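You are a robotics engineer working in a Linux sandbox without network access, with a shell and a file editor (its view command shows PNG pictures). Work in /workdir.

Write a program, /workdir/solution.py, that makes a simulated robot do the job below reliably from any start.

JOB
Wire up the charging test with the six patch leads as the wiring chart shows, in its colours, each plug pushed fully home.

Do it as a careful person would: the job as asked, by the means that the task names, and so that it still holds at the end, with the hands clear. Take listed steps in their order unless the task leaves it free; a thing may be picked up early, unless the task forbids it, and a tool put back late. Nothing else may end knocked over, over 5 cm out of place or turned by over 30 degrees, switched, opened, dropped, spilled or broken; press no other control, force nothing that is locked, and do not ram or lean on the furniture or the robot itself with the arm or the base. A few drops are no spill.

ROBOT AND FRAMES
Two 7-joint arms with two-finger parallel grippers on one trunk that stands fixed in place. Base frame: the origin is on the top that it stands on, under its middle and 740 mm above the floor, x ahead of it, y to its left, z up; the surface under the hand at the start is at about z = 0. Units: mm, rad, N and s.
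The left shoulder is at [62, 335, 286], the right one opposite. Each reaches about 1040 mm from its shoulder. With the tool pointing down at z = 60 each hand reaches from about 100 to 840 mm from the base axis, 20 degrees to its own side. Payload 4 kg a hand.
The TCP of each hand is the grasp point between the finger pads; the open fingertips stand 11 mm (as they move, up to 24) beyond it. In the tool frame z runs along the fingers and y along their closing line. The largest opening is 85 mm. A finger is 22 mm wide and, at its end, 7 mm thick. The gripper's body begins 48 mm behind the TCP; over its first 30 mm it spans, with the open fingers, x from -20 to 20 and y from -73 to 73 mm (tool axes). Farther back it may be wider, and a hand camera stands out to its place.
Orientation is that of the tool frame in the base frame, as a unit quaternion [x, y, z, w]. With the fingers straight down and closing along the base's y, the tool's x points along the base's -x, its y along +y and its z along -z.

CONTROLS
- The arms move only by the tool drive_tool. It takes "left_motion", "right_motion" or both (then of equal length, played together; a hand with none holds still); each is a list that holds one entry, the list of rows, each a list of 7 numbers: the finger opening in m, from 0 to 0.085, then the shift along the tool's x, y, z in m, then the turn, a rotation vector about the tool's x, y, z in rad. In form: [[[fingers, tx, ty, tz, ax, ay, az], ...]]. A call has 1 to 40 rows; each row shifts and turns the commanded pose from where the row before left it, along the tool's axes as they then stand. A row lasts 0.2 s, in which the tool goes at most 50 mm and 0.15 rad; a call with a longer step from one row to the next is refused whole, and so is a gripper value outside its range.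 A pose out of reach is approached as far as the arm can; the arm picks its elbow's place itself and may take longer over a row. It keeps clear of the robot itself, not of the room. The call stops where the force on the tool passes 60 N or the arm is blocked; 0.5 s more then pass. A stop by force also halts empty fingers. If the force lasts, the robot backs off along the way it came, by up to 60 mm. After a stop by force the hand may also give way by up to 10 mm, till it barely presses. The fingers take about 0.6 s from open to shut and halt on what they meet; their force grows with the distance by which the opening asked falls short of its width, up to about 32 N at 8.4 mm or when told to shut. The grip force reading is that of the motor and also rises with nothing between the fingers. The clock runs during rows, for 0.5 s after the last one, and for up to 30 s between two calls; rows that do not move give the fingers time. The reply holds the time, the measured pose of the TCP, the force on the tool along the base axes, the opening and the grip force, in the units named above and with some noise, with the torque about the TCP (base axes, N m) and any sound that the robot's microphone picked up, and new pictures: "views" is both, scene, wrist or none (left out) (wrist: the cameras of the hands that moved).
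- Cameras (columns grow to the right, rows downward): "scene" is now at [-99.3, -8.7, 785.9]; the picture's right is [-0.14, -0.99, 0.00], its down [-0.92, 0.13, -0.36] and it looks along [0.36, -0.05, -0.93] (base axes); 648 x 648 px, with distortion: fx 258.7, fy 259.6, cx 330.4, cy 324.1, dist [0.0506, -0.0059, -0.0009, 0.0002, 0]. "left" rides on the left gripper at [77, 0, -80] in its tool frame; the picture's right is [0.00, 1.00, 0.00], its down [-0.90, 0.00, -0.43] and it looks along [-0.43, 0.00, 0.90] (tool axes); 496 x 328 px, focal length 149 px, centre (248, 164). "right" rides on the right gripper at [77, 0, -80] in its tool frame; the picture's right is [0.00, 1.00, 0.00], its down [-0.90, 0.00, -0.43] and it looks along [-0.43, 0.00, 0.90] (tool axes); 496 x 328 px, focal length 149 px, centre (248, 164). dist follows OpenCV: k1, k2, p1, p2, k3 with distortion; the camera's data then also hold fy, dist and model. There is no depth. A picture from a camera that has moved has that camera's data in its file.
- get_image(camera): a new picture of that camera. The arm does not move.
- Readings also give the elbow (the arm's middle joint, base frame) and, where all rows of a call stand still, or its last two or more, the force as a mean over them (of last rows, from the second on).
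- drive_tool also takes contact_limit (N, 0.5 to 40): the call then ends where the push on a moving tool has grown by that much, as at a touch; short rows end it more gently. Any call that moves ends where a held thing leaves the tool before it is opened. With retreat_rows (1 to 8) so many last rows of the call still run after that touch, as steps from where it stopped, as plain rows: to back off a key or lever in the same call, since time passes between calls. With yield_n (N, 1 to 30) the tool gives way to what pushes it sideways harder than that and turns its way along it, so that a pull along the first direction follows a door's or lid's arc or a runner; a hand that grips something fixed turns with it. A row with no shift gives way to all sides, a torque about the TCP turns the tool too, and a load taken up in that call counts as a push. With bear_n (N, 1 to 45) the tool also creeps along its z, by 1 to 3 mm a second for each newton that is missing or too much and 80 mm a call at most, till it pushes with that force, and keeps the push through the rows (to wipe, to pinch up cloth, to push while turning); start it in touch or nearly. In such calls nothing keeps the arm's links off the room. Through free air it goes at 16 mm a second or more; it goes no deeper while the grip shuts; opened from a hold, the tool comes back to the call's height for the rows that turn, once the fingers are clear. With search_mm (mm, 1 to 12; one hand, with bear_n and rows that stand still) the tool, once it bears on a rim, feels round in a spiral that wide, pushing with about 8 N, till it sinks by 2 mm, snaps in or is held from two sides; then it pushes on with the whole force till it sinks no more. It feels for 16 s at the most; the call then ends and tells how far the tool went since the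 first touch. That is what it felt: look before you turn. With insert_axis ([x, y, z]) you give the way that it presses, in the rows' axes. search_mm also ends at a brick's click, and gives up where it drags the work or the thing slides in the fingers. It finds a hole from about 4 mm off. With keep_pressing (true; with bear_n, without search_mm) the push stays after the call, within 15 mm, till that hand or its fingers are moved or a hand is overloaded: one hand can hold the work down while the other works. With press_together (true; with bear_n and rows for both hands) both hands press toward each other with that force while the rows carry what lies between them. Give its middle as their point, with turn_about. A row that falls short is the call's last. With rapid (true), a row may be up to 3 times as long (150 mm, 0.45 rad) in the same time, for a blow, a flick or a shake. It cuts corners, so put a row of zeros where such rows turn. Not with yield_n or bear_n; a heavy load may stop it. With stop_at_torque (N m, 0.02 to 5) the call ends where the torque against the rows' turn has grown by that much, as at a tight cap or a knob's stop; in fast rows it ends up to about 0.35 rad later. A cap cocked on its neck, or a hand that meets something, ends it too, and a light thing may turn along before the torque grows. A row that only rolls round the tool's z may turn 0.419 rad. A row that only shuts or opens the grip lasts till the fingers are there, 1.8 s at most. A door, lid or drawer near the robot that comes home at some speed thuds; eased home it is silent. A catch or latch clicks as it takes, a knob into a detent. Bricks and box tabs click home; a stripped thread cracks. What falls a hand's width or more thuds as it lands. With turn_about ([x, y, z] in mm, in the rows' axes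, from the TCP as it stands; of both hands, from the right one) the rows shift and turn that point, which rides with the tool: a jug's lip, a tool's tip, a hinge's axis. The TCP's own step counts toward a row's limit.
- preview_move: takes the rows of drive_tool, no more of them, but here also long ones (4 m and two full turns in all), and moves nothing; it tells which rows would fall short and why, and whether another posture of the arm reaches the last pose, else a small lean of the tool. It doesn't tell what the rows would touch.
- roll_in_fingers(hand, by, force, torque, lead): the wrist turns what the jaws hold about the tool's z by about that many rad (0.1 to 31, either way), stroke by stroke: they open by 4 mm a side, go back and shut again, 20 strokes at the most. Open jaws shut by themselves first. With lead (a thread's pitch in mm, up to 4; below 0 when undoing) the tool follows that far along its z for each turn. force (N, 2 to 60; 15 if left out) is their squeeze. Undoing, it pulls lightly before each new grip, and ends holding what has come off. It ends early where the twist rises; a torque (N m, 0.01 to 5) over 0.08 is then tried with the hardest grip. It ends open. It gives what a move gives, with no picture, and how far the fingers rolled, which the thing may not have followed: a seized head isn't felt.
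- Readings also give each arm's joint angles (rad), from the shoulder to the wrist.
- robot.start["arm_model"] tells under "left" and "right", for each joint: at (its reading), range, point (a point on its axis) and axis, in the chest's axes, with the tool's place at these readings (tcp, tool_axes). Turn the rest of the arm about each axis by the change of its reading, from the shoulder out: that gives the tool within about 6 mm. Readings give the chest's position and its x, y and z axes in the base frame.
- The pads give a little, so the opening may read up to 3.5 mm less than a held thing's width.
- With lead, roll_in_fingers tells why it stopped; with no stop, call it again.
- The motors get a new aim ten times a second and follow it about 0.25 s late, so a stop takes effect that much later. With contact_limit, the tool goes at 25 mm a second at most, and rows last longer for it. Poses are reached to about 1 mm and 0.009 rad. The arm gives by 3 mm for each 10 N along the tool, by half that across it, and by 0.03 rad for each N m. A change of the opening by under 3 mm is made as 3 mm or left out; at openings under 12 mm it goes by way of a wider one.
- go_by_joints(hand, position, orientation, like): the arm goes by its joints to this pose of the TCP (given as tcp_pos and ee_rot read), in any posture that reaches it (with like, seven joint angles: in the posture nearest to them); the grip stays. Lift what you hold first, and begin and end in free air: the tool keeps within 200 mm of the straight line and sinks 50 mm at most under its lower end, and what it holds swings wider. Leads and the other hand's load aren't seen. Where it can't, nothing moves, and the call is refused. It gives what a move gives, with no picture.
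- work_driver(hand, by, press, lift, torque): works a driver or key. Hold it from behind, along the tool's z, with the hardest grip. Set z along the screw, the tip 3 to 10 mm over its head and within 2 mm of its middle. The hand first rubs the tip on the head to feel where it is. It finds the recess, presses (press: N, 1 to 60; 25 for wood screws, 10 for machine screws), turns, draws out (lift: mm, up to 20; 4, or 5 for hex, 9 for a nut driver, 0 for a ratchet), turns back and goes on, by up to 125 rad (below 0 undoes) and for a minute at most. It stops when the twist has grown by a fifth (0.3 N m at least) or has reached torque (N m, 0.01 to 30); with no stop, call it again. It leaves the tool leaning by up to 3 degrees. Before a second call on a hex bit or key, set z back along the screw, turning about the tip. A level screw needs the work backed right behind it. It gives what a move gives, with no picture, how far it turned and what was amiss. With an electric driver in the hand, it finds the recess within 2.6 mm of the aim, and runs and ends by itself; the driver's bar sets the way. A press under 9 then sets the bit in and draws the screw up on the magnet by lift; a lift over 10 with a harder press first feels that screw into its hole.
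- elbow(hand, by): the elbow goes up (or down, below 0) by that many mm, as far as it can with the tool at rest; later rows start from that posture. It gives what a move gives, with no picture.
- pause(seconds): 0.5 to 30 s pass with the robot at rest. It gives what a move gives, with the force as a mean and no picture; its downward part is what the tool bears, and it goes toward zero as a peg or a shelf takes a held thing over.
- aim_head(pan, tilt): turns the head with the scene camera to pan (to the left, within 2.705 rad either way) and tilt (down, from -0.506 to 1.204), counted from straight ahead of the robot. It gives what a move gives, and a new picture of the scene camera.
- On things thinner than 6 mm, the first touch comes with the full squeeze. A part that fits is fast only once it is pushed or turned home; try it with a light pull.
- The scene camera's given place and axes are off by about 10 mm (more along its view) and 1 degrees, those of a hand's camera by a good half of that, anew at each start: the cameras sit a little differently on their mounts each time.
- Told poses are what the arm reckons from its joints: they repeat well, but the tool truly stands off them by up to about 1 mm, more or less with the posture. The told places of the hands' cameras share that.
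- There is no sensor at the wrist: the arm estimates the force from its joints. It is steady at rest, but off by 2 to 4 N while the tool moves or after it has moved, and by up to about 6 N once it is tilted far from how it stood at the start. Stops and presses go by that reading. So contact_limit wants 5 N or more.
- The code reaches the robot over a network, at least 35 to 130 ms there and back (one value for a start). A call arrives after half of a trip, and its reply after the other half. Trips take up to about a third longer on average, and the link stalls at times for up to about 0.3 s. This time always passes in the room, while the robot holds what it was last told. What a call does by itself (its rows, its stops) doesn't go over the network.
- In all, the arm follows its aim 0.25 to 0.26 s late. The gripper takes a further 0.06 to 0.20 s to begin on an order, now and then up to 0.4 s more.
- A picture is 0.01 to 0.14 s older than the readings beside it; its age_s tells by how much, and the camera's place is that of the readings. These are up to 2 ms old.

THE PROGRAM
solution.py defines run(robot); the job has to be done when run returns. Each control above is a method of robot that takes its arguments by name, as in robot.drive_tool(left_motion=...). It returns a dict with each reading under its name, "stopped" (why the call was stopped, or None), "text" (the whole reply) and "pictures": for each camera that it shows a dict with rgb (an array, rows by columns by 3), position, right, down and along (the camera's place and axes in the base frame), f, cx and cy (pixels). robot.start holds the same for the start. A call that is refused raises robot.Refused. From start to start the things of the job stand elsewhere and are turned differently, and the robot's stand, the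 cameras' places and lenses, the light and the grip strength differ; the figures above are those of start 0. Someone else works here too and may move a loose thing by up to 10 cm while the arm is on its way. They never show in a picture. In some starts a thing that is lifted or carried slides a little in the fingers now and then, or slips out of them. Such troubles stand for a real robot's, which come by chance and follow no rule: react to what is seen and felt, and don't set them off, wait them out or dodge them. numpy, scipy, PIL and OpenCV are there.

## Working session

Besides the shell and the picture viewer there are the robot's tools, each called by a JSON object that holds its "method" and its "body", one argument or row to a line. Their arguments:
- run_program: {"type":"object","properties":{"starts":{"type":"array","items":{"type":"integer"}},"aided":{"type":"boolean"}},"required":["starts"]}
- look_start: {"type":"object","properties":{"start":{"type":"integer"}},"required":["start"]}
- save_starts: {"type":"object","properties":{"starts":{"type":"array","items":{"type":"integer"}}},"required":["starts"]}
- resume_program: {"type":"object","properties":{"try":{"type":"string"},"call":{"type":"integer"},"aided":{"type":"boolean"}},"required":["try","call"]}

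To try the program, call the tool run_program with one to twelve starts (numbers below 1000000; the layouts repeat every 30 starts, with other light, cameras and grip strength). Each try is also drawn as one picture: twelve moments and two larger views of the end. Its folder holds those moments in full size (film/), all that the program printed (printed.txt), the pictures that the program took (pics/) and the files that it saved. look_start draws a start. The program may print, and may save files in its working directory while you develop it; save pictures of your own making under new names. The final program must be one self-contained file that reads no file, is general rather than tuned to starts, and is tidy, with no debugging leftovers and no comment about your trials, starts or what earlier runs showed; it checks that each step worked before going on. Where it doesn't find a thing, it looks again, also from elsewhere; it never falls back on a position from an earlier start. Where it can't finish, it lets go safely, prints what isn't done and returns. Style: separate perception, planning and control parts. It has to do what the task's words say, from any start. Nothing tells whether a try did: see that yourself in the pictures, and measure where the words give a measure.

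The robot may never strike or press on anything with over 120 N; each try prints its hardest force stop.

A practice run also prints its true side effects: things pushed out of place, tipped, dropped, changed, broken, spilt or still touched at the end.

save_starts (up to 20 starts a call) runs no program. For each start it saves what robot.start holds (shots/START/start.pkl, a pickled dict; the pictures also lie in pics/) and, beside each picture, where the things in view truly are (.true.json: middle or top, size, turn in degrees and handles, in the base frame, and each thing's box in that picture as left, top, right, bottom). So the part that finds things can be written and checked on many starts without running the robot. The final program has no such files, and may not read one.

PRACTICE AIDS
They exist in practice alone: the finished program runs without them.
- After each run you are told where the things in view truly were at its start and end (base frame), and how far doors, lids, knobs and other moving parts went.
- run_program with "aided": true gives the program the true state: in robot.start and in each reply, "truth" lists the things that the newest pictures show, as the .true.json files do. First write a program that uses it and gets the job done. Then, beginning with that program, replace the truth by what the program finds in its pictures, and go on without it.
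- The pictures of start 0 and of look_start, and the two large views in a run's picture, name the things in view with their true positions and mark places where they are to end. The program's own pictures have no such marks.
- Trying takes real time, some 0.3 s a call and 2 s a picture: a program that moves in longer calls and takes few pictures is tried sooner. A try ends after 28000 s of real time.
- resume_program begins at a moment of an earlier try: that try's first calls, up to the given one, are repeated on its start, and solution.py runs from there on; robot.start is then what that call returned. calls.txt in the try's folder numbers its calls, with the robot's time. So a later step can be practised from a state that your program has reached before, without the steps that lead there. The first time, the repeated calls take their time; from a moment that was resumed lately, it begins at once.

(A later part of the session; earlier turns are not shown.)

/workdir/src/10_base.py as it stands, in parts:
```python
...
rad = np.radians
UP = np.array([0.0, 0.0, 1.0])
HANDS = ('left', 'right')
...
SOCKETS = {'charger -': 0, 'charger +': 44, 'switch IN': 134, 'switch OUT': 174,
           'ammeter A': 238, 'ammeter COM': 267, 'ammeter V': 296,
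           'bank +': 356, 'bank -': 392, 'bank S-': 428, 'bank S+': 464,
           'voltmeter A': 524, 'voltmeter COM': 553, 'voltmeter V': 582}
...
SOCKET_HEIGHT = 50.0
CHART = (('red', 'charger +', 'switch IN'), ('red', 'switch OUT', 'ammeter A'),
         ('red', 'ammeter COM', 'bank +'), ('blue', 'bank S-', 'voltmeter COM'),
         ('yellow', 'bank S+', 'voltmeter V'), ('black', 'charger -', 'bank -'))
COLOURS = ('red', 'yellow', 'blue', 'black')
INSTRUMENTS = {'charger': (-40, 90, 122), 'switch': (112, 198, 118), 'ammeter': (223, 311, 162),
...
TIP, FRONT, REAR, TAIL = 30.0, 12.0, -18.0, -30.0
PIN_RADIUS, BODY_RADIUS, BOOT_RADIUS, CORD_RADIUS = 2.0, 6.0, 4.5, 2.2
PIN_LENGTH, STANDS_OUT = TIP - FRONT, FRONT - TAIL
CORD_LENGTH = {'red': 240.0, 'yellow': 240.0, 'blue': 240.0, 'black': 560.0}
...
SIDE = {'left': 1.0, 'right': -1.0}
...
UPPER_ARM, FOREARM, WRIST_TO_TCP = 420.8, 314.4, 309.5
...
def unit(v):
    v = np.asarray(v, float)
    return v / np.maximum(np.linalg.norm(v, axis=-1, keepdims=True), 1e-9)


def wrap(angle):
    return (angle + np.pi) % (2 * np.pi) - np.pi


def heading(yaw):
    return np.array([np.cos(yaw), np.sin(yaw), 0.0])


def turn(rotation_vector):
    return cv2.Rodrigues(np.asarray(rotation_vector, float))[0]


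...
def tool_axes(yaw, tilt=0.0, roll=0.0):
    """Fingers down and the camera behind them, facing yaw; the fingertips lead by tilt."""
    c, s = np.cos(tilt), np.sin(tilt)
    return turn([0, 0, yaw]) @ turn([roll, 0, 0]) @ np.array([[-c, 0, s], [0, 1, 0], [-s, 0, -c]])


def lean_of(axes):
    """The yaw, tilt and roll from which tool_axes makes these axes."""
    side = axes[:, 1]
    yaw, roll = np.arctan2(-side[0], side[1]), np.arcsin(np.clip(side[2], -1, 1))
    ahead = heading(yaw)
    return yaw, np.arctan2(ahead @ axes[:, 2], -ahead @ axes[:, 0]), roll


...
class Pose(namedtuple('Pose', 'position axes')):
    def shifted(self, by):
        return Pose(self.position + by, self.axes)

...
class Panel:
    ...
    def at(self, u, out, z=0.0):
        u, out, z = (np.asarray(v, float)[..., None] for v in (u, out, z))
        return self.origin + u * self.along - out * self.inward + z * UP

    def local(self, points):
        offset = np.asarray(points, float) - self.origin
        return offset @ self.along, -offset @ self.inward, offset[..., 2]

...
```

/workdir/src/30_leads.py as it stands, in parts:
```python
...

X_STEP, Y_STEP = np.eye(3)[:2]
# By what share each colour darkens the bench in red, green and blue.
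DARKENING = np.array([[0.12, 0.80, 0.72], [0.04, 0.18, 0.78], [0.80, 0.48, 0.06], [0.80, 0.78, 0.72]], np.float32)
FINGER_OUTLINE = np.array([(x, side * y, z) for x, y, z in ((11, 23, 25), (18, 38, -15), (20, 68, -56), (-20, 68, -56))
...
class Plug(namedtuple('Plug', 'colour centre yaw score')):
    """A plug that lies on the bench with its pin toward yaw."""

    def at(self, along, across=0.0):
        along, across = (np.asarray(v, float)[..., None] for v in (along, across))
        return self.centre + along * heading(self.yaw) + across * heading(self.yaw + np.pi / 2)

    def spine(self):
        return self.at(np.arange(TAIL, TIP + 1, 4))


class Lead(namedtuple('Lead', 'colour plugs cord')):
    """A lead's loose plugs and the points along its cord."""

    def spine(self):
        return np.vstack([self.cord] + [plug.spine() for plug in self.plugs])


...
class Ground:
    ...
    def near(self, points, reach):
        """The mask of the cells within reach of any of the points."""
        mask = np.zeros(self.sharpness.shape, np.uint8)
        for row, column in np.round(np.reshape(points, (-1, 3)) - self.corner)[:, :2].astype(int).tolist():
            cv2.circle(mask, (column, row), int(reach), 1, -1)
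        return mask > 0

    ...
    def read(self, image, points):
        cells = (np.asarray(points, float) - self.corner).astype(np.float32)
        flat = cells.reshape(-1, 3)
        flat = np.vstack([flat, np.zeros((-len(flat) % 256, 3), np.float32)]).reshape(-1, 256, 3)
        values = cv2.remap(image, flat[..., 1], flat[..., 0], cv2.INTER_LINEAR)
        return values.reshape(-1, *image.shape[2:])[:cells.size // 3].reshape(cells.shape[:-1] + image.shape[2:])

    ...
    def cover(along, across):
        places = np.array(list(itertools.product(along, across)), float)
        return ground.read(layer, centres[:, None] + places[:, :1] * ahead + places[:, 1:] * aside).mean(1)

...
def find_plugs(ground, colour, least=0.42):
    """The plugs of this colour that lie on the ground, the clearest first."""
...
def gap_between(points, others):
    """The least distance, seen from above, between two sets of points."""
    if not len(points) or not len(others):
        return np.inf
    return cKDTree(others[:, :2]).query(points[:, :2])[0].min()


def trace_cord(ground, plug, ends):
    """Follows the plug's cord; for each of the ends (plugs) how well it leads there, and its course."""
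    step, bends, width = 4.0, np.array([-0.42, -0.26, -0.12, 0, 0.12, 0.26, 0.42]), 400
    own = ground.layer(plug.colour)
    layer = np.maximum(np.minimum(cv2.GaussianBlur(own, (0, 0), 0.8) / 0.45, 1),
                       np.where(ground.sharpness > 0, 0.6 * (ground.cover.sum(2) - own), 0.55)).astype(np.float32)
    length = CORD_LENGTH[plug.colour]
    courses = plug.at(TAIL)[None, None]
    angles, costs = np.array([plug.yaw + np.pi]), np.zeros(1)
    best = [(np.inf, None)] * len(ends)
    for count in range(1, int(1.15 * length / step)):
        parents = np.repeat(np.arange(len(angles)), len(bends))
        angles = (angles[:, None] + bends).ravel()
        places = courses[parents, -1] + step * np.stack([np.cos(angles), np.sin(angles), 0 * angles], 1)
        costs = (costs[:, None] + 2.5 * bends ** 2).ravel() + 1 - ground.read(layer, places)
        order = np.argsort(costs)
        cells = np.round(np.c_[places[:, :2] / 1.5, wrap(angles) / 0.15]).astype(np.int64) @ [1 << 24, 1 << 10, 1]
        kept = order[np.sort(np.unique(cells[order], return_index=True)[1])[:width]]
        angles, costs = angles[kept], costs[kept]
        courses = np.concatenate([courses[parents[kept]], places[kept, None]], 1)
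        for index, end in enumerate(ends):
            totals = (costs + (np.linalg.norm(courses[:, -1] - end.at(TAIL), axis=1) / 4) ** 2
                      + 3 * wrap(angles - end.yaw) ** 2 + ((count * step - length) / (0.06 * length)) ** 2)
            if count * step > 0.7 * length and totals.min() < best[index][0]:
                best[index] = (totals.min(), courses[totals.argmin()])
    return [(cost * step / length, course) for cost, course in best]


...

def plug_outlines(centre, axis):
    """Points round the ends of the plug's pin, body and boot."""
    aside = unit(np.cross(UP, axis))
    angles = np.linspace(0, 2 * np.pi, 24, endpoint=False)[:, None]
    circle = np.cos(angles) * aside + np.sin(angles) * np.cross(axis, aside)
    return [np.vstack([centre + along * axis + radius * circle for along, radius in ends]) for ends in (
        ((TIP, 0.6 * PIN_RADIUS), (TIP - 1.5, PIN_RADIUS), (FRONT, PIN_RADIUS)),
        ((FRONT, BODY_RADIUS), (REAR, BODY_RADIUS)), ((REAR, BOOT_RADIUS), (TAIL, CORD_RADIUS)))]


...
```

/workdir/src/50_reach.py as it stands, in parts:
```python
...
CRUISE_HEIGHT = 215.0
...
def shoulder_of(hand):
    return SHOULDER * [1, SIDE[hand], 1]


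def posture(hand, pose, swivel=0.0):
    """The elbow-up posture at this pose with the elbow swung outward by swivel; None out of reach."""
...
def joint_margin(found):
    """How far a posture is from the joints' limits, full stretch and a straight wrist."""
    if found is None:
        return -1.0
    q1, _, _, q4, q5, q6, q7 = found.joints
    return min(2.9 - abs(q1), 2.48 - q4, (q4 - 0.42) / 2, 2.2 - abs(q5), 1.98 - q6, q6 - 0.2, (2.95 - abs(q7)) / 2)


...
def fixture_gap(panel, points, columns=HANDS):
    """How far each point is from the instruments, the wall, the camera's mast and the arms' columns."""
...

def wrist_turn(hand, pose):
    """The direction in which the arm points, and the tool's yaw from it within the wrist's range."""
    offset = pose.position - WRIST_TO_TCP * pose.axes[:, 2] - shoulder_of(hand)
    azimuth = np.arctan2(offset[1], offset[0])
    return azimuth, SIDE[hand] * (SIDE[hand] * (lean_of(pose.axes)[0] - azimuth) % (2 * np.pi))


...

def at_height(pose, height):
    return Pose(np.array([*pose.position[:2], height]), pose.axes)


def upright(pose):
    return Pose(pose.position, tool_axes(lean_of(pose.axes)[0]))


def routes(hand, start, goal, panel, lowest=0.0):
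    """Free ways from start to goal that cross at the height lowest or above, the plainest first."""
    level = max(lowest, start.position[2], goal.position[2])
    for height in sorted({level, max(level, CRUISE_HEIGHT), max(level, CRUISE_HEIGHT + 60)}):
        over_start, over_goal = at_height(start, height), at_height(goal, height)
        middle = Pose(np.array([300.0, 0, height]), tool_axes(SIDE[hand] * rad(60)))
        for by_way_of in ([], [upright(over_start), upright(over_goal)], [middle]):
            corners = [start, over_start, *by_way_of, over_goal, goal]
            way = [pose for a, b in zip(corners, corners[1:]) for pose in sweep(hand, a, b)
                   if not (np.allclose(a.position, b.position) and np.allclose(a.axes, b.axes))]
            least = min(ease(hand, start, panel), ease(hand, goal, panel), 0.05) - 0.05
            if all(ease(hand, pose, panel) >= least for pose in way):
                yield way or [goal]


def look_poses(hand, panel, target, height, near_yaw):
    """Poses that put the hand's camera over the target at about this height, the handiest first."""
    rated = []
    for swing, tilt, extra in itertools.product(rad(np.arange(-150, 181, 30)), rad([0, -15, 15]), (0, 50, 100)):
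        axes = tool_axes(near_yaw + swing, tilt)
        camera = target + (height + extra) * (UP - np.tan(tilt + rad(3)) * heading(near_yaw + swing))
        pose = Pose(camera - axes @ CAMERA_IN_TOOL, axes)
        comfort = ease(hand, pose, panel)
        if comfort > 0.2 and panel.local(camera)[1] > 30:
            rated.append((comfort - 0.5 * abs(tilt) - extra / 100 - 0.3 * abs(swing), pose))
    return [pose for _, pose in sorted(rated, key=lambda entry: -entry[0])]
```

```bash
cd /workdir && cp -r src old/src_v1 && python3 - <<'E'
import re
def sub(f,a,b,cnt=1):
    s=open(f).read(); assert a in s,(f,a); open(f,'w').write(s.replace(a,b,cnt))
def between(f,a,b,new):
    s=open(f).read(); i=s.index(a); j=s.index(b,i) if b else len(s); open(f,'w').write(s[:i]+new+s[j:])
f='src/10_base.py'
between(f,"CHART = (","COLOURS =","""# The wiring chart in the order of work: from right to left, and the long lead on top of the others.
CHART = (('yellow', 'bank S+', 'voltmeter V'), ('blue', 'bank S-', 'voltmeter COM'),
         ('red', 'ammeter COM', 'bank +'), ('red', 'switch OUT', 'ammeter A'),
         ('red', 'charger +', 'switch IN'), ('black', 'charger -', 'bank -'))
""")
f='src/30_leads.py'
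sub(f,'''    """A plug that lies on the bench with its pin toward yaw."""
''','''    """A plug that lies on the bench with its pin toward yaw."""
    READS = (9.5, 14.0)  # the opening of fingers that hold it
''')
sub(f,'''class Lead(namedtuple('Lead', 'colour plugs cord')):
    """A lead's loose plugs and the points along its cord."""
''','''class Bight(Plug):
    """A place on a cord that runs along yaw there."""
    READS = (0.8, 8.0)

    def spine(self):
        return self.at(np.arange(-20, 21, 4))


class Lead(namedtuple('Lead', 'colour plugs cord socket')):
    """A lead's loose plugs, points along its cord from the first plug on, and the socket that it hangs from."""
''')
between(f,"def trace_cord(","def plug_outlines(",'''def cord_courses(ground, plug):
    """Follows the plug's cord step by step; yields the likeliest courses so far, their headings and costs."""
    bends, width = np.array([-0.42, -0.26, -0.12, 0, 0.12, 0.26, 0.42]), 400
    own = ground.layer(plug.colour)
    layer = np.maximum(np.minimum(cv2.GaussianBlur(own, (0, 0), 0.8) / 0.45, 1),
                       np.where(ground.sharpness > 0, 0.6 * (ground.cover.sum(2) - own), 0.55)).astype(np.float32)
    courses = plug.at(TAIL)[None, None]
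    angles, costs = np.array([plug.yaw + np.pi]), np.zeros(1)
    for _ in range(int(1.15 * CORD_LENGTH[plug.colour] / CORD_STEP)):
        parents = np.repeat(np.arange(len(angles)), len(bends))
        angles = (angles[:, None] + bends).ravel()
        places = courses[parents, -1] + CORD_STEP * np.stack([np.cos(angles), np.sin(angles), 0 * angles], 1)
        costs = (costs[:, None] + 2.5 * bends ** 2).ravel() + 1 - ground.read(layer, places)
        order = np.argsort(costs)
        cells = np.round(np.c_[places[:, :2] / 1.5, wrap(angles) / 0.15]).astype(np.int64) @ [1 << 24, 1 << 10, 1]
        kept = order[np.sort(np.unique(cells[order], return_index=True)[1])[:width]]
        angles, costs = angles[kept], costs[kept]
        courses = np.concatenate([courses[parents[kept]], places[kept, None]], 1)
        yield courses, angles, costs


def follow_cord(ground, plug):
    """The plug's cord for as far as it shows well."""
    return min(((costs[0] - 0.5 * courses.shape[1], courses[0]) for courses, _, costs in cord_courses(ground, plug)),
               key=lambda entry: entry[0])[1]


def trace_cord(ground, plug, ends):
    """For each of the ends (plugs) how badly the plug's cord leads there, and its course."""
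    length = CORD_LENGTH[plug.colour]
    best = [(np.inf, None)] * len(ends)
    for courses, angles, costs in cord_courses(ground, plug) if ends else ():
        run = (courses.shape[1] - 1) * CORD_STEP
        for index, end in enumerate(ends) if run > 0.7 * length else ():
            parallax = 2 + end.centre[2] / 3
            totals = (costs + (np.linalg.norm((courses[:, -1] - end.at(TAIL))[:, :2], axis=1) / parallax) ** 2
                      + 3 * wrap(angles - end.yaw) ** 2 + ((run - length) / (0.06 * length)) ** 2)
            if totals.min() < best[index][0]:
                best[index] = (totals.min(), courses[totals.argmin()])
    return [(cost * CORD_STEP / length, course) for cost, course in best]


def find_leads(ground, panel, colour, loose, sockets):
    """The leads of one colour: so many loose ones, and those that hang from the sockets."""
    plugs = find_plugs(ground, colour)[:2 * loose + len(sockets) + 3]
    ends = plugs + [Plug(colour, panel.socket(socket, FRONT), panel.yaw, 3.0) for socket in sockets]
    links = {}
    for first, plug in enumerate(plugs):
        for second, (cost, course) in enumerate(trace_cord(ground, plug, ends[first + 1:]), first + 1):
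            within_reach = np.linalg.norm(plug.at(TAIL) - ends[second].at(TAIL)) < CORD_LENGTH[colour] + 15
            if cost < 0.45 or within_reach and (second >= len(plugs) or colour != 'red'):
                links[first, second] = (1.5 * (1 - min(cost, 0.8)) + 0.5 * (plug.score + ends[second].score),
                                        course if cost < 0.45 else None)
    choices = [choice for size in range(loose + len(sockets) + 1) for choice in itertools.combinations(links, size)
               if len(set(itertools.chain(*choice))) == 2 * size and sum(b < len(plugs) for _, b in choice) <= loose]
    chosen = max(choices, key=lambda choice: sum(links[pair][0] for pair in choice))
    leads = [Lead(colour, (plugs[a], plugs[b]), links[a, b][1], None) if b < len(plugs) else
             Lead(colour, (plugs[a],), links[a, b][1], sockets[b - len(plugs)]) for a, b in chosen]
    singles = [plug for index, plug in enumerate(plugs) if plug.score > 0.6 and not any(index in pair for pair in chosen)]
    leads += [Lead(colour, (plug,), None, None) for plug in singles[:loose - sum(len(lead.plugs) == 2 for lead in leads)]]
    return [lead._replace(cord=follow_cord(ground, lead.plugs[0])) if lead.cord is None else lead for lead in leads]


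''')
sub(f,"X_STEP, Y_STEP = np.eye(3)[:2]\n","X_STEP, Y_STEP = np.eye(3)[:2]\nCORD_STEP = 4.0  # between the points along a cord\n")
f='src/50_reach.py'
between(f,"def wrist_turn(","def at_height(",'''def bearing(hand, pose):
    """The wrist's direction and distance from the shoulder, and the tool's yaw from that within the wrist's range."""
    offset = pose.position - WRIST_TO_TCP * pose.axes[:, 2] - shoulder_of(hand)
    azimuth = np.arctan2(offset[1], offset[0])
    return np.array([azimuth, np.hypot(*offset[:2]), SIDE[hand] * (SIDE[hand] * (lean_of(pose.axes)[0] - azimuth) % (2 * np.pi))])


def yaw_change(hand, start, goal):
    """By how much the tool turns from start to goal, the way round that the wrist can follow."""
    azimuth, _, twist = bearing(hand, goal) - bearing(hand, start)
    return wrap(azimuth) + twist


def sweep(hand, start, goal, curved=False):
    """Poses along a straight line, or along a curve round the shoulder."""
    lean, shift = np.array(lean_of(start.axes)), goal.position - start.position
    change = np.r_[yaw_change(hand, start, goal), (lean_of(goal.axes) - lean)[1:]]
    (azimuth, span, _), (goal_azimuth, goal_span, _) = bearing(hand, start), bearing(hand, goal)
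    count = int(max(np.linalg.norm(shift) / 40, np.linalg.norm(change) / 0.13)) + 1
    way = []
    for share in np.arange(1, count + 1) / count:
        position, axes = start.position + share * shift, tool_axes(*(lean + share * change))
        if curved:
            wrist = (span + share * (goal_span - span)) * heading(azimuth + share * wrap(goal_azimuth - azimuth))
            position[:2] = (shoulder_of(hand) + wrist + WRIST_TO_TCP * axes[:, 2])[:2]
        way.append(Pose(position, axes))
    return way


''')
between(f,"def routes(","def look_poses(",'''def routes(hand, start, goal, panel, lowest=0.0, tether=None):
    """Free ways from start to goal that cross at the height lowest or above, the plainest first.

    A tether is a point and the distance from it within which the hand has to stay.
    """
    level = max(lowest, start.position[2], goal.position[2])
    least = min(ease(hand, start, panel), ease(hand, goal, panel), 0.05) - 0.05
    anchor, length = tether or (start.position, np.inf)
    length = max(length, *(np.linalg.norm(pose.position - anchor) + 15 for pose in (start, goal)))
    for height in sorted({level, *(max(level, CRUISE_HEIGHT + more) for more in (-60, 0, 60))}):
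        over_start, over_goal = at_height(start, height), at_height(goal, height)
        middle = Pose(np.array([300.0, 0, height]), tool_axes(SIDE[hand] * rad(60)))
        for by_way_of, curved in itertools.product(([], [upright(over_start), upright(over_goal)], [middle]), (False, True)):
            corners = [start, over_start, *by_way_of, over_goal, goal]
            way = [pose for a, b in zip(corners, corners[1:]) for pose in sweep(hand, a, b, curved)
                   if not (np.allclose(a.position, b.position) and np.allclose(a.axes, b.axes))]
            if all(np.linalg.norm(pose.position - anchor) < length and ease(hand, pose, panel) >= least for pose in way):
                yield way or [goal]


''')
E
cat > src/60_plan.py <<'E'


# ======================================================================================================
# Planning: grasps, places and the next step
# ======================================================================================================

PAD_END, PAD_HALF_WIDTH = 24.0, 11.0
HANGING_HEIGHT = 245.0  # of the TCP, with a short lead's other plug clear of the bench
LANDING = (-45.0, 88.0, rad(38))  # where that plug comes to lie: along the held one, aside of it, turned outward
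LOOP_REACH = 160.0  # how far from the panel the loop of a wired short lead reaches


class Grasp(namedtuple('Grasp', 'hand flip tilt station skew')):
    """The fingertips touch the bench beside a plug or cord, at station along it.

    flip puts the camera at the pin's side. Fingers that come down at a skew turn the thing as they shut.
    """

    def opening(self):
        return 40.0 if self.skew else 26.0

    def yaw(self, plug):
        return plug.yaw + np.pi * self.flip + self.skew

    def pose(self, plug):
        axes = tool_axes(self.yaw(plug), self.tilt)
        pad_end = plug.at(self.station) * [1, 1, 0] + PAD_HALF_WIDTH * abs(np.sin(self.tilt)) * UP
        return Pose(pad_end - PAD_END * axes[:, 2], axes)

    def ease(self, plug, panel, heights):
        pose, least = self.pose(plug), 1.0
        for height in heights:
            least = min(least, ease(self.hand, pose.shifted(height * UP), panel)) if least > 0 else least
        return least

    def footprint(self, plug):
        """Points of the bench where the fingertips come down."""
        across = self.opening() / 2 + np.arange(-4, 7, 2)
        fingers = plug._replace(centre=plug.at(self.station), yaw=self.yaw(plug))
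        return fingers.at(*np.meshgrid(np.arange(-12, 13, 2), np.r_[-across, across]))


def inserting_grasp(hand):
    """The grasp that keeps the fingers clear of the panel and the dials when the plug is home."""
    return Grasp(hand, 0, rad(22), -4.3, 0.0)


def carrying_grasps(skews):
    return [Grasp(hand, flip, rad(tilt), -3 + (-1) ** flip * tilt / 5.5, rad(skew))
            for hand, flip, tilt, skew in itertools.product(HANDS, (0, 1), (0, 12, -12, 24, -24, 36, -36), skews)]


def seated_pose(hand, panel, socket, roll=0.0):
    """The hand's pose with the plug home in the socket."""
    plug = Plug(None, panel.socket(socket, FRONT), panel.yaw, 0)
    level = inserting_grasp(hand).pose(plug).shifted((SOCKET_HEIGHT - BODY_RADIUS) * UP)
    spin = turn(roll * panel.inward)
    return Pose(plug.centre + spin @ (level.position - plug.centre), spin @ level.axes)


def inserting_roll(hand, panel, socket):
    """The least roll about the pin with which the hand reaches the socket at ease, and that ease."""
    rated = []
    for roll in rad([0, 7, 14, 21]) * -SIDE[hand]:
        pose = seated_pose(hand, panel, socket, roll)
        reach = min(joint_margin(posture(hand, pose.shifted(-out * panel.inward), 0.3)) for out in (0, 70))
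        rated.append((min(reach / 0.15, 1) - abs(roll), roll))
    comfort, roll = max(rated)
    return roll, comfort


def inserting_hands(panel, socket):
    comforts = {hand: inserting_roll(hand, panel, socket)[1] for hand in HANDS}
    return [hand for hand in HANDS if comforts[hand] >= min(max(comforts.values()), 0.7)]


def depth_in_strips(panel, points, links):
    """How deep each point lies in the strips of bench that these links cover once wired; below 0 outside."""
    u, out, _ = panel.local(points)
    depths = [np.minimum(np.minimum(u - SOCKETS[left], SOCKETS[right] - u) + 20, LOOP_REACH - out)
              for colour, left, right in links if colour != 'black']
    return np.max(depths, 0) if depths else np.full(u.shape, -np.inf)


def bights_of(lead):
    """Places to hold the lead's cord by, each with its distance along the lead from the first plug."""
    last = len(lead.cord) - 6 if lead.socket is None else min(len(lead.cord) - 6, 30)
    runs = [(index, lead.cord[index + 2] - lead.cord[index - 2]) for index in range(6, last, 6)]
    return [(Bight(lead.colour, lead.cord[index], np.arctan2(run[1], run[0]), 1.0), index * CORD_STEP - TAIL) for index, run in runs]


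Insert = namedtuple('Insert', 'cost lead handle grasp socket')
Lay = namedtuple('Lay', 'cost lead handle grasp place landing')  # landing: of the other plug of a lifted lead
Place = namedtuple('Place', 'cost place landing onward')  # onward: pairs of a plug as it will lie and its socket
NO_LAY = Lay(np.inf, *[None] * 5)


def cheapest(steps):
    return min(steps, key=lambda step: step.cost, default=NO_LAY)


def dearer(step, by):
    return step._replace(cost=step.cost + by)


class Layout:
    """Rates grasps and places with the leads as they lie now. Costs of a few units are harmless."""

    def __init__(self, ground, panel, leads, setbacks, working_hand):
        self.ground, self.panel, self.leads = ground, panel, leads
        self.setbacks, self.working_hand = setbacks, working_hand
        self.wired = [link for link in CHART if all(socket in panel.plugged for socket in link[1:])]
        self.taken = (cv2.GaussianBlur(ground.cover.max(2), (0, 0), 0.8) > 0.42).astype(np.float32)
        self.seats = {socket: {hand: seated_pose(hand, panel, socket) for hand in inserting_hands(panel, socket)}
                      for socket in SOCKETS}

    def room_without(self, points):
        """The distance from each cell to the nearest thing, leaving out what lies along the points."""
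        taken = (self.taken > 0) & ~self.ground.near(points, 10) | (self.ground.sharpness == 0) & ~self.ground.near(points, 25)
        for lead in self.leads:
            spine = lead.spine()
            taken |= self.ground.near(spine[cKDTree(points[:, :2]).query(spine[:, :2])[0] > 2], 3)
        return cv2.distanceTransform((~taken).astype(np.uint8), cv2.DIST_L2, 3)

    def shade(self, plugs, links, along=(TAIL, 0, TIP - 8)):
        """For each plug, the cost of lying in or close to the strips of these links."""
        depths = depth_in_strips(self.panel, np.array([plug.at(along) for plug in plugs]), links)
        return np.clip((depths.max(1) + 15) / 8, 0, 7)

    def tightness(self, room, plugs, margin):
        """For each plug, the cost of having less than this margin of free bench round its fingers' room."""
        spines = np.array([plug.at([TAIL - 30, TAIL, REAR, -6, 6, TIP - 8]) for plug in plugs])
        free = (self.ground.read(room, spines) + [22, 10, 0, 0, 0, 12]).min(1)
        return np.maximum(21 + margin - free, 0) / 8 + 3 * (free < 19) + self.shade(plugs, self.wired)

    def buried(self, lead):
        """About how many other leads lie on top of this one."""
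        spine, own = lead.spine(), cv2.dilate(self.ground.layer(lead.colour), np.ones((2, 2)))
        count = 0.0
        for other in self.leads:
            if other is not lead:
                touching = spine[cKDTree(other.spine()[:, :2]).query(spine[:, :2])[0] < 6]
                if len(touching):
                    around = touching[:, None] + 1.3 * np.array([[0, 0, 0], X_STEP, -X_STEP, Y_STEP, -Y_STEP])
                    count += 0.3 if self.ground.read(own, around).mean(1).min() > 0.35 else 1
        return count

    def crowding(self, grasp, plug):
        """How much lies where the fingers come down: 0 if nothing, 1 for about a cord."""
        return self.ground.read(self.taken, grasp.footprint(plug)).sum() / 10

    def grasp_cost(self, grasp, plug, heights):
        comfort = grasp.ease(plug, self.panel, heights)
        if comfort <= 0:
            return np.inf
        failed = sum(1.5 + 3 * (grasp == tried) for centre, tried in self.setbacks if np.linalg.norm(centre - plug.centre) < 12)
        return 2 * (1 - comfort) + failed + 0.4 * (grasp.hand != self.working_hand)

    def inserting(self, plug, socket):
        """The cost and the grasp for taking the plug straight to the socket."""
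        rated = []
        for hand, seat in self.seats[socket].items():
            grasp = inserting_grasp(hand)
            rated.append((self.grasp_cost(grasp, plug, (0, 50)) + 0.15 * yaw_change(hand, grasp.pose(plug), seat) ** 2, grasp))
        return min(rated)

    def carrying(self, handle, heights):
        """The grasps that can lift the plug or cord to these heights, each with its cost, the best first."""
        rated = []
        for skews in ((0,), (-35, 35)):
            if not rated or rated[0][0] > 2.5:
                costs = [(self.grasp_cost(grasp, handle, heights), grasp) for grasp in carrying_grasps(skews)]
                rated += [(cost + 0.6 * abs(grasp.tilt) + 2 * abs(grasp.skew) + 1.5 * self.crowding(grasp, handle), grasp)
                          for cost, grasp in costs if cost < np.inf]
                rated.sort()
        return rated

    def dragged(self, first, second, socket):
        """The second plug as it is likely to lie once the first one is in the socket."""
        length = CORD_LENGTH[first.colour]
        share = np.clip((100 - np.linalg.norm(first.at(TAIL) - second.at(TAIL))) / 70, 0.2, 1) * (length < 300)
        shift = share * (self.panel.socket(socket, FRONT) - first.centre)
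        pull = self.panel.socket(socket, STANDS_OUT) - second.at(TAIL) - shift
        shift += unit(pull) * max(np.linalg.norm(pull) - (length - 70), 0)
        return second._replace(centre=second.centre + shift * [1, 1, 0])

    def pair_cost(self, first, second, socket, other):
        """The cost of what happens to the second plug while the first one goes into the socket."""
        after = self.dragged(first, second, socket)
        body = after.at([REAR, FRONT])
        cost = np.linalg.norm(after.centre - second.centre) / 40 + self.shade([after], self.wired)[0]
        cost += max(70 - self.panel.local(after.centre)[1], 0) / 8
        cost += max(55 - gap_between(body, self.panel.socket(socket, np.arange(10, 100, 20))), 0) / 8
        cost += max(28 - gap_between(body, np.linspace(first.at(TAIL), self.panel.socket(socket, STANDS_OUT + 20), 12)), 0) / 8
        if first.colour != 'black':
            on_the_left = np.cross(heading(second.yaw), first.centre - second.centre)[2] > 0
            cost += 1.5 * (on_the_left != (SOCKETS[socket] < SOCKETS[other])) + wrap(first.yaw - self.panel.yaw) ** 2
        return cost


class Planner:
    """Chooses the next step: it inserts a plug, or lays a lead ready for that or out of another's way."""

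    def __init__(self, layout, lays):
        self.layout, self.panel, self.lays = layout, layout.panel, lays
        still_open = [link for link in CHART if link not in layout.wired]
        self.open = sorted(still_open, key=lambda link: not any(socket in self.panel.plugged for socket in link[1:]))

    def places(self, colour, low, high):
        """Plugs lying in front of the sockets from u = low to high, and farther off, each with a cost for its place."""
        rated = [(Plug(colour, self.panel.at(u, out, BODY_RADIUS), self.panel.yaw + swing, 1.0), 0.7 * abs(swing) + abs(out - 90) / 150)
                 for u, out, swing in itertools.product(np.arange(low - 180, high + 141, 20), (75, 95, 120, 150, 185, 220),
                                                        rad([0, 25, -25, 55, -55, 90, -90]))]
        return [plug for plug, _ in rated], np.array([cost for _, cost in rated])

    def best_lay(self, lead, handle, places, heights):
        """The cheapest Lay that takes the handle to one of the places."""
        best, grasps = NO_LAY, self.layout.carrying(handle, heights)
        for cost, place, landing, onward in sorted(places, key=lambda entry: entry.cost) if grasps else ():
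            if cost + grasps[0][0] >= best.cost:
                break
            cost += sum(min(self.layout.inserting(plug, socket)[0], 4) for plug, socket in onward)
            for grasp_cost, grasp in grasps:
                if cost + grasp_cost >= best.cost:
                    break
                comfort = grasp._replace(skew=0.0).ease(place, self.panel, heights)
                if comfort > 0:
                    best = cheapest([best, Lay(cost + grasp_cost + 1.5 * (1 - comfort), lead, handle, grasp, place, landing)])
        return best

    def staging(self, lead, link, keep_clear=()):
        """Lifts the whole lead and lays it down ready for the link, outside the strips of the links keep_clear."""
        layout, sockets = self.layout, link[1:]
        room = layout.room_without(lead.spine())
        helds, costs = self.places(lead.colour, *(SOCKETS[socket] for socket in sockets))
        options = []
        for plug, toward in zip(lead.plugs, (lead.cord[-1], lead.cord[0])):
            side = 1 if np.cross(heading(plug.yaw), toward - plug.centre)[2] > 0 else -1
            landings = [held._replace(centre=held.at(LANDING[0], side * LANDING[1]), yaw=held.yaw + side * LANDING[2]) for held in helds]
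            totals = costs + layout.tightness(room, helds, 5) + layout.tightness(room, landings, 20)
            totals += sum(2 * layout.shade(plugs, keep_clear, (-130, -80, TAIL, TIP)) for plugs in (helds, landings))
            places = []
            for index in np.argsort(totals)[:250]:
                held, landing = helds[index], landings[index]
                cost, order = min((layout.pair_cost(held, landing, *order), order) for order in (sockets, sockets[::-1]))
                places.append(Place(totals[index] + min(cost, 8) * (0.3 if keep_clear else 1), held, landing,
                                    () if keep_clear else tuple(zip((held, landing), order))))
            options.append(self.best_lay(lead, plug, places, (0, 50, HANGING_HEIGHT - 25)))
        return cheapest(options)

    def shifting(self, lead, plug, socket, anchor):
        """Lays one plug ready for the socket while its cord's other end stays at anchor."""
        plugs, costs = self.places(plug.colour, SOCKETS[socket], SOCKETS[socket])
        costs += self.layout.tightness(self.layout.room_without(plug.spine()), plugs, 6)
        slack = CORD_LENGTH[plug.colour] - 80
        places = [Place(cost + max(np.linalg.norm(place.at(TAIL) - anchor) - slack, 0) / 8
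                        + np.linalg.norm(place.centre - self.panel.socket(socket)) / 200, place, None, ((place, socket),))
                  for cost, place in zip(costs, plugs) if np.linalg.norm(place.centre - plug.centre) > 25]
        return self.best_lay(lead, plug, places, (0, 70))

    def displaced(self, handle):
        """The handle at other places round about, turned as it is."""
        return [handle._replace(centre=handle.centre + distance * heading(direction))
                for distance, direction in itertools.product((50, 80, 115, 150, 190, 230), rad(np.arange(0, 360, 20)))]

    def freeing(self, lead):
        """Draws the cord over the bench so that its first plug comes to lie in the open."""
        layout, plug = self.layout, lead.plugs[0]
        room, options = layout.room_without(lead.spine()), []
        for bight, run in bights_of(lead):
            targets = self.displaced(bight)
            pulls = [target.centre - plug.centre for target in targets]
            trailing = [plug._replace(centre=plug.centre + unit(pull) * max(np.linalg.norm(pull) - run, 0),
                                      yaw=np.arctan2(-pull[1], -pull[0])) for pull in pulls]
            centres = np.array([after.centre for after in trailing])
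            costs = layout.tightness(room, trailing, 10) + layout.shade(targets, layout.wired) + layout.shade([bight], layout.wired)
            costs += np.maximum(110 - fixture_gap(self.panel, centres), 0) / 15 + 8 * (np.linalg.norm(centres - plug.centre, axis=1) < 30)
            if lead.socket:
                reach = np.linalg.norm([target.centre - self.panel.socket(lead.socket, STANDS_OUT) for target in targets], axis=1)
                costs += np.where(reach > CORD_LENGTH[lead.colour] - run + 10, np.inf, 0)
            options.append(self.best_lay(lead, bight, [Place(cost + np.linalg.norm(pull) / 300, target, None, ())
                                                       for cost, pull, target in zip(costs, pulls, targets) if cost < np.inf], (0, 40)))
        return cheapest(options)

    def drawing_out(self, lead, link):
        """Takes the long lead where it lies deepest in the link's strip and draws that part out of all strips."""
        layout = self.layout
        room, options = layout.room_without(lead.spine()), []
        handles = [*lead.plugs, *(bight for bight, _ in bights_of(lead))]
        depths = np.array([depth_in_strips(self.panel, handle.spine(), [link]).max() for handle in handles])
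        for index in np.flatnonzero(depths > -15):
            targets = self.displaced(handles[index])
            centres = np.array([target.centre for target in targets])
            costs = np.maximum(depth_in_strips(self.panel, centres, CHART) + 95, 0) / 15 + layout.tightness(room, targets, 10) / 3
            costs += np.linalg.norm(centres - handles[index].centre, axis=1) / 150 + (depths.max() - depths[index]) / 25
            costs += self.panel.local(handles[index].centre)[1] / 100 + layout.shade([handles[index]], layout.wired)
            options.append(self.best_lay(lead, handles[index], [Place(cost, target, None, ()) for cost, target in zip(costs, targets)], (0, 70)))
        return cheapest(options)

    def or_freeing(self, lead, lay, base):
        """The lay, or else a pull at the cord where that is easier; both get dearer the more the lead was moved."""
        if lay.cost > 9:
            turned = lead._replace(plugs=lead.plugs[::-1], cord=lead.cord[::-1])
            lay = cheapest([lay] + [dearer(self.freeing(end), 8) for end in (lead, turned)[:len(lead.plugs)]])
        return dearer(lay, base + 1.5 * self.lays[lead.colour])

    def inserting(self, lead, plug, socket):
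        cost, grasp = self.layout.inserting(plug, socket)
        return Insert(cost + 5 * self.layout.crowding(grasp, plug), lead, plug, grasp, socket)

    def finishing(self, lead, socket):
        """The best step for a lead that has one plug in."""
        direct = self.inserting(lead, lead.plugs[0], socket)
        if direct.cost < 3:
            return direct
        shift = self.shifting(lead, lead.plugs[0], socket, self.panel.socket(lead.socket, STANDS_OUT))
        return cheapest([direct, self.or_freeing(lead, shift, 2.5)])

    def beginning(self, lead, link):
        """The best step toward wiring the link with this loose lead."""
        layout, steps, lays = self.layout, [], []
        for (first, *others), (socket, other) in itertools.product((lead.plugs, lead.plugs[::-1]), (link[1:], link[:0:-1])):
            cost = 10.0
            for second in others:
                after = layout.dragged(first, second, socket)
                cost = layout.pair_cost(first, second, socket, other) + min(layout.inserting(after, other)[0], 4)
            steps.append(dearer(self.inserting(lead, first, socket), cost))
            if lead.colour == 'black' and steps[-1].cost - cost > 3:
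                lays.append(dearer(self.shifting(lead, first, socket, lead.plugs[-1].at(TAIL)), cost))
        if lead.colour != 'black' and cheapest(steps).cost > 3:
            lays.append(self.staging(lead, link))
        return cheapest(steps + [self.or_freeing(lead, cheapest(lays), 2.5)] if lays else steps)

    def clearing(self, lead, link):
        """The best step that takes a lead out of the link's strip."""
        if lead.colour == 'black':
            return dearer(self.drawing_out(lead, link), 1.5 * self.lays['black'])
        own_link = next((later for later in self.open[1:] if later[0] == lead.colour), link)
        return self.or_freeing(lead, self.staging(lead, own_link, [link]), 0)

    def next_step(self):
        """The best step toward the next link; no other lead is to lie under that link once it is wired."""
        link, leads = self.open[0], self.layout.leads
        own = [lead for lead in leads if lead.colour == link[0]]
        for socket, other in (link[1:], link[:0:-1]):
            if other in self.panel.plugged:
                return cheapest(self.finishing(lead, socket) for lead in own if lead.socket == other)
        own = [lead for lead in own if lead.socket is None]
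        in_strip = [lead for lead in leads if depth_in_strips(self.panel, lead.spine(), [link]).max() > 0]
        options = [(lead, self.beginning, 20 * sum(other is not lead for other in in_strip)) for lead in own]
        options += [(lead, self.clearing, 3 + 20 * (len(in_strip) - 1) * (lead.colour == link[0]))
                    for lead in in_strip if any(other is not lead for other in own)]
        best = NO_LAY
        for lead, plan, extra in sorted(options, key=lambda option: option[2]):
            if extra < best.cost:
                best = cheapest([best, dearer(plan(lead, link), extra + 4 * self.layout.buried(lead))])
        return best
E
```

```text
(no output)
```

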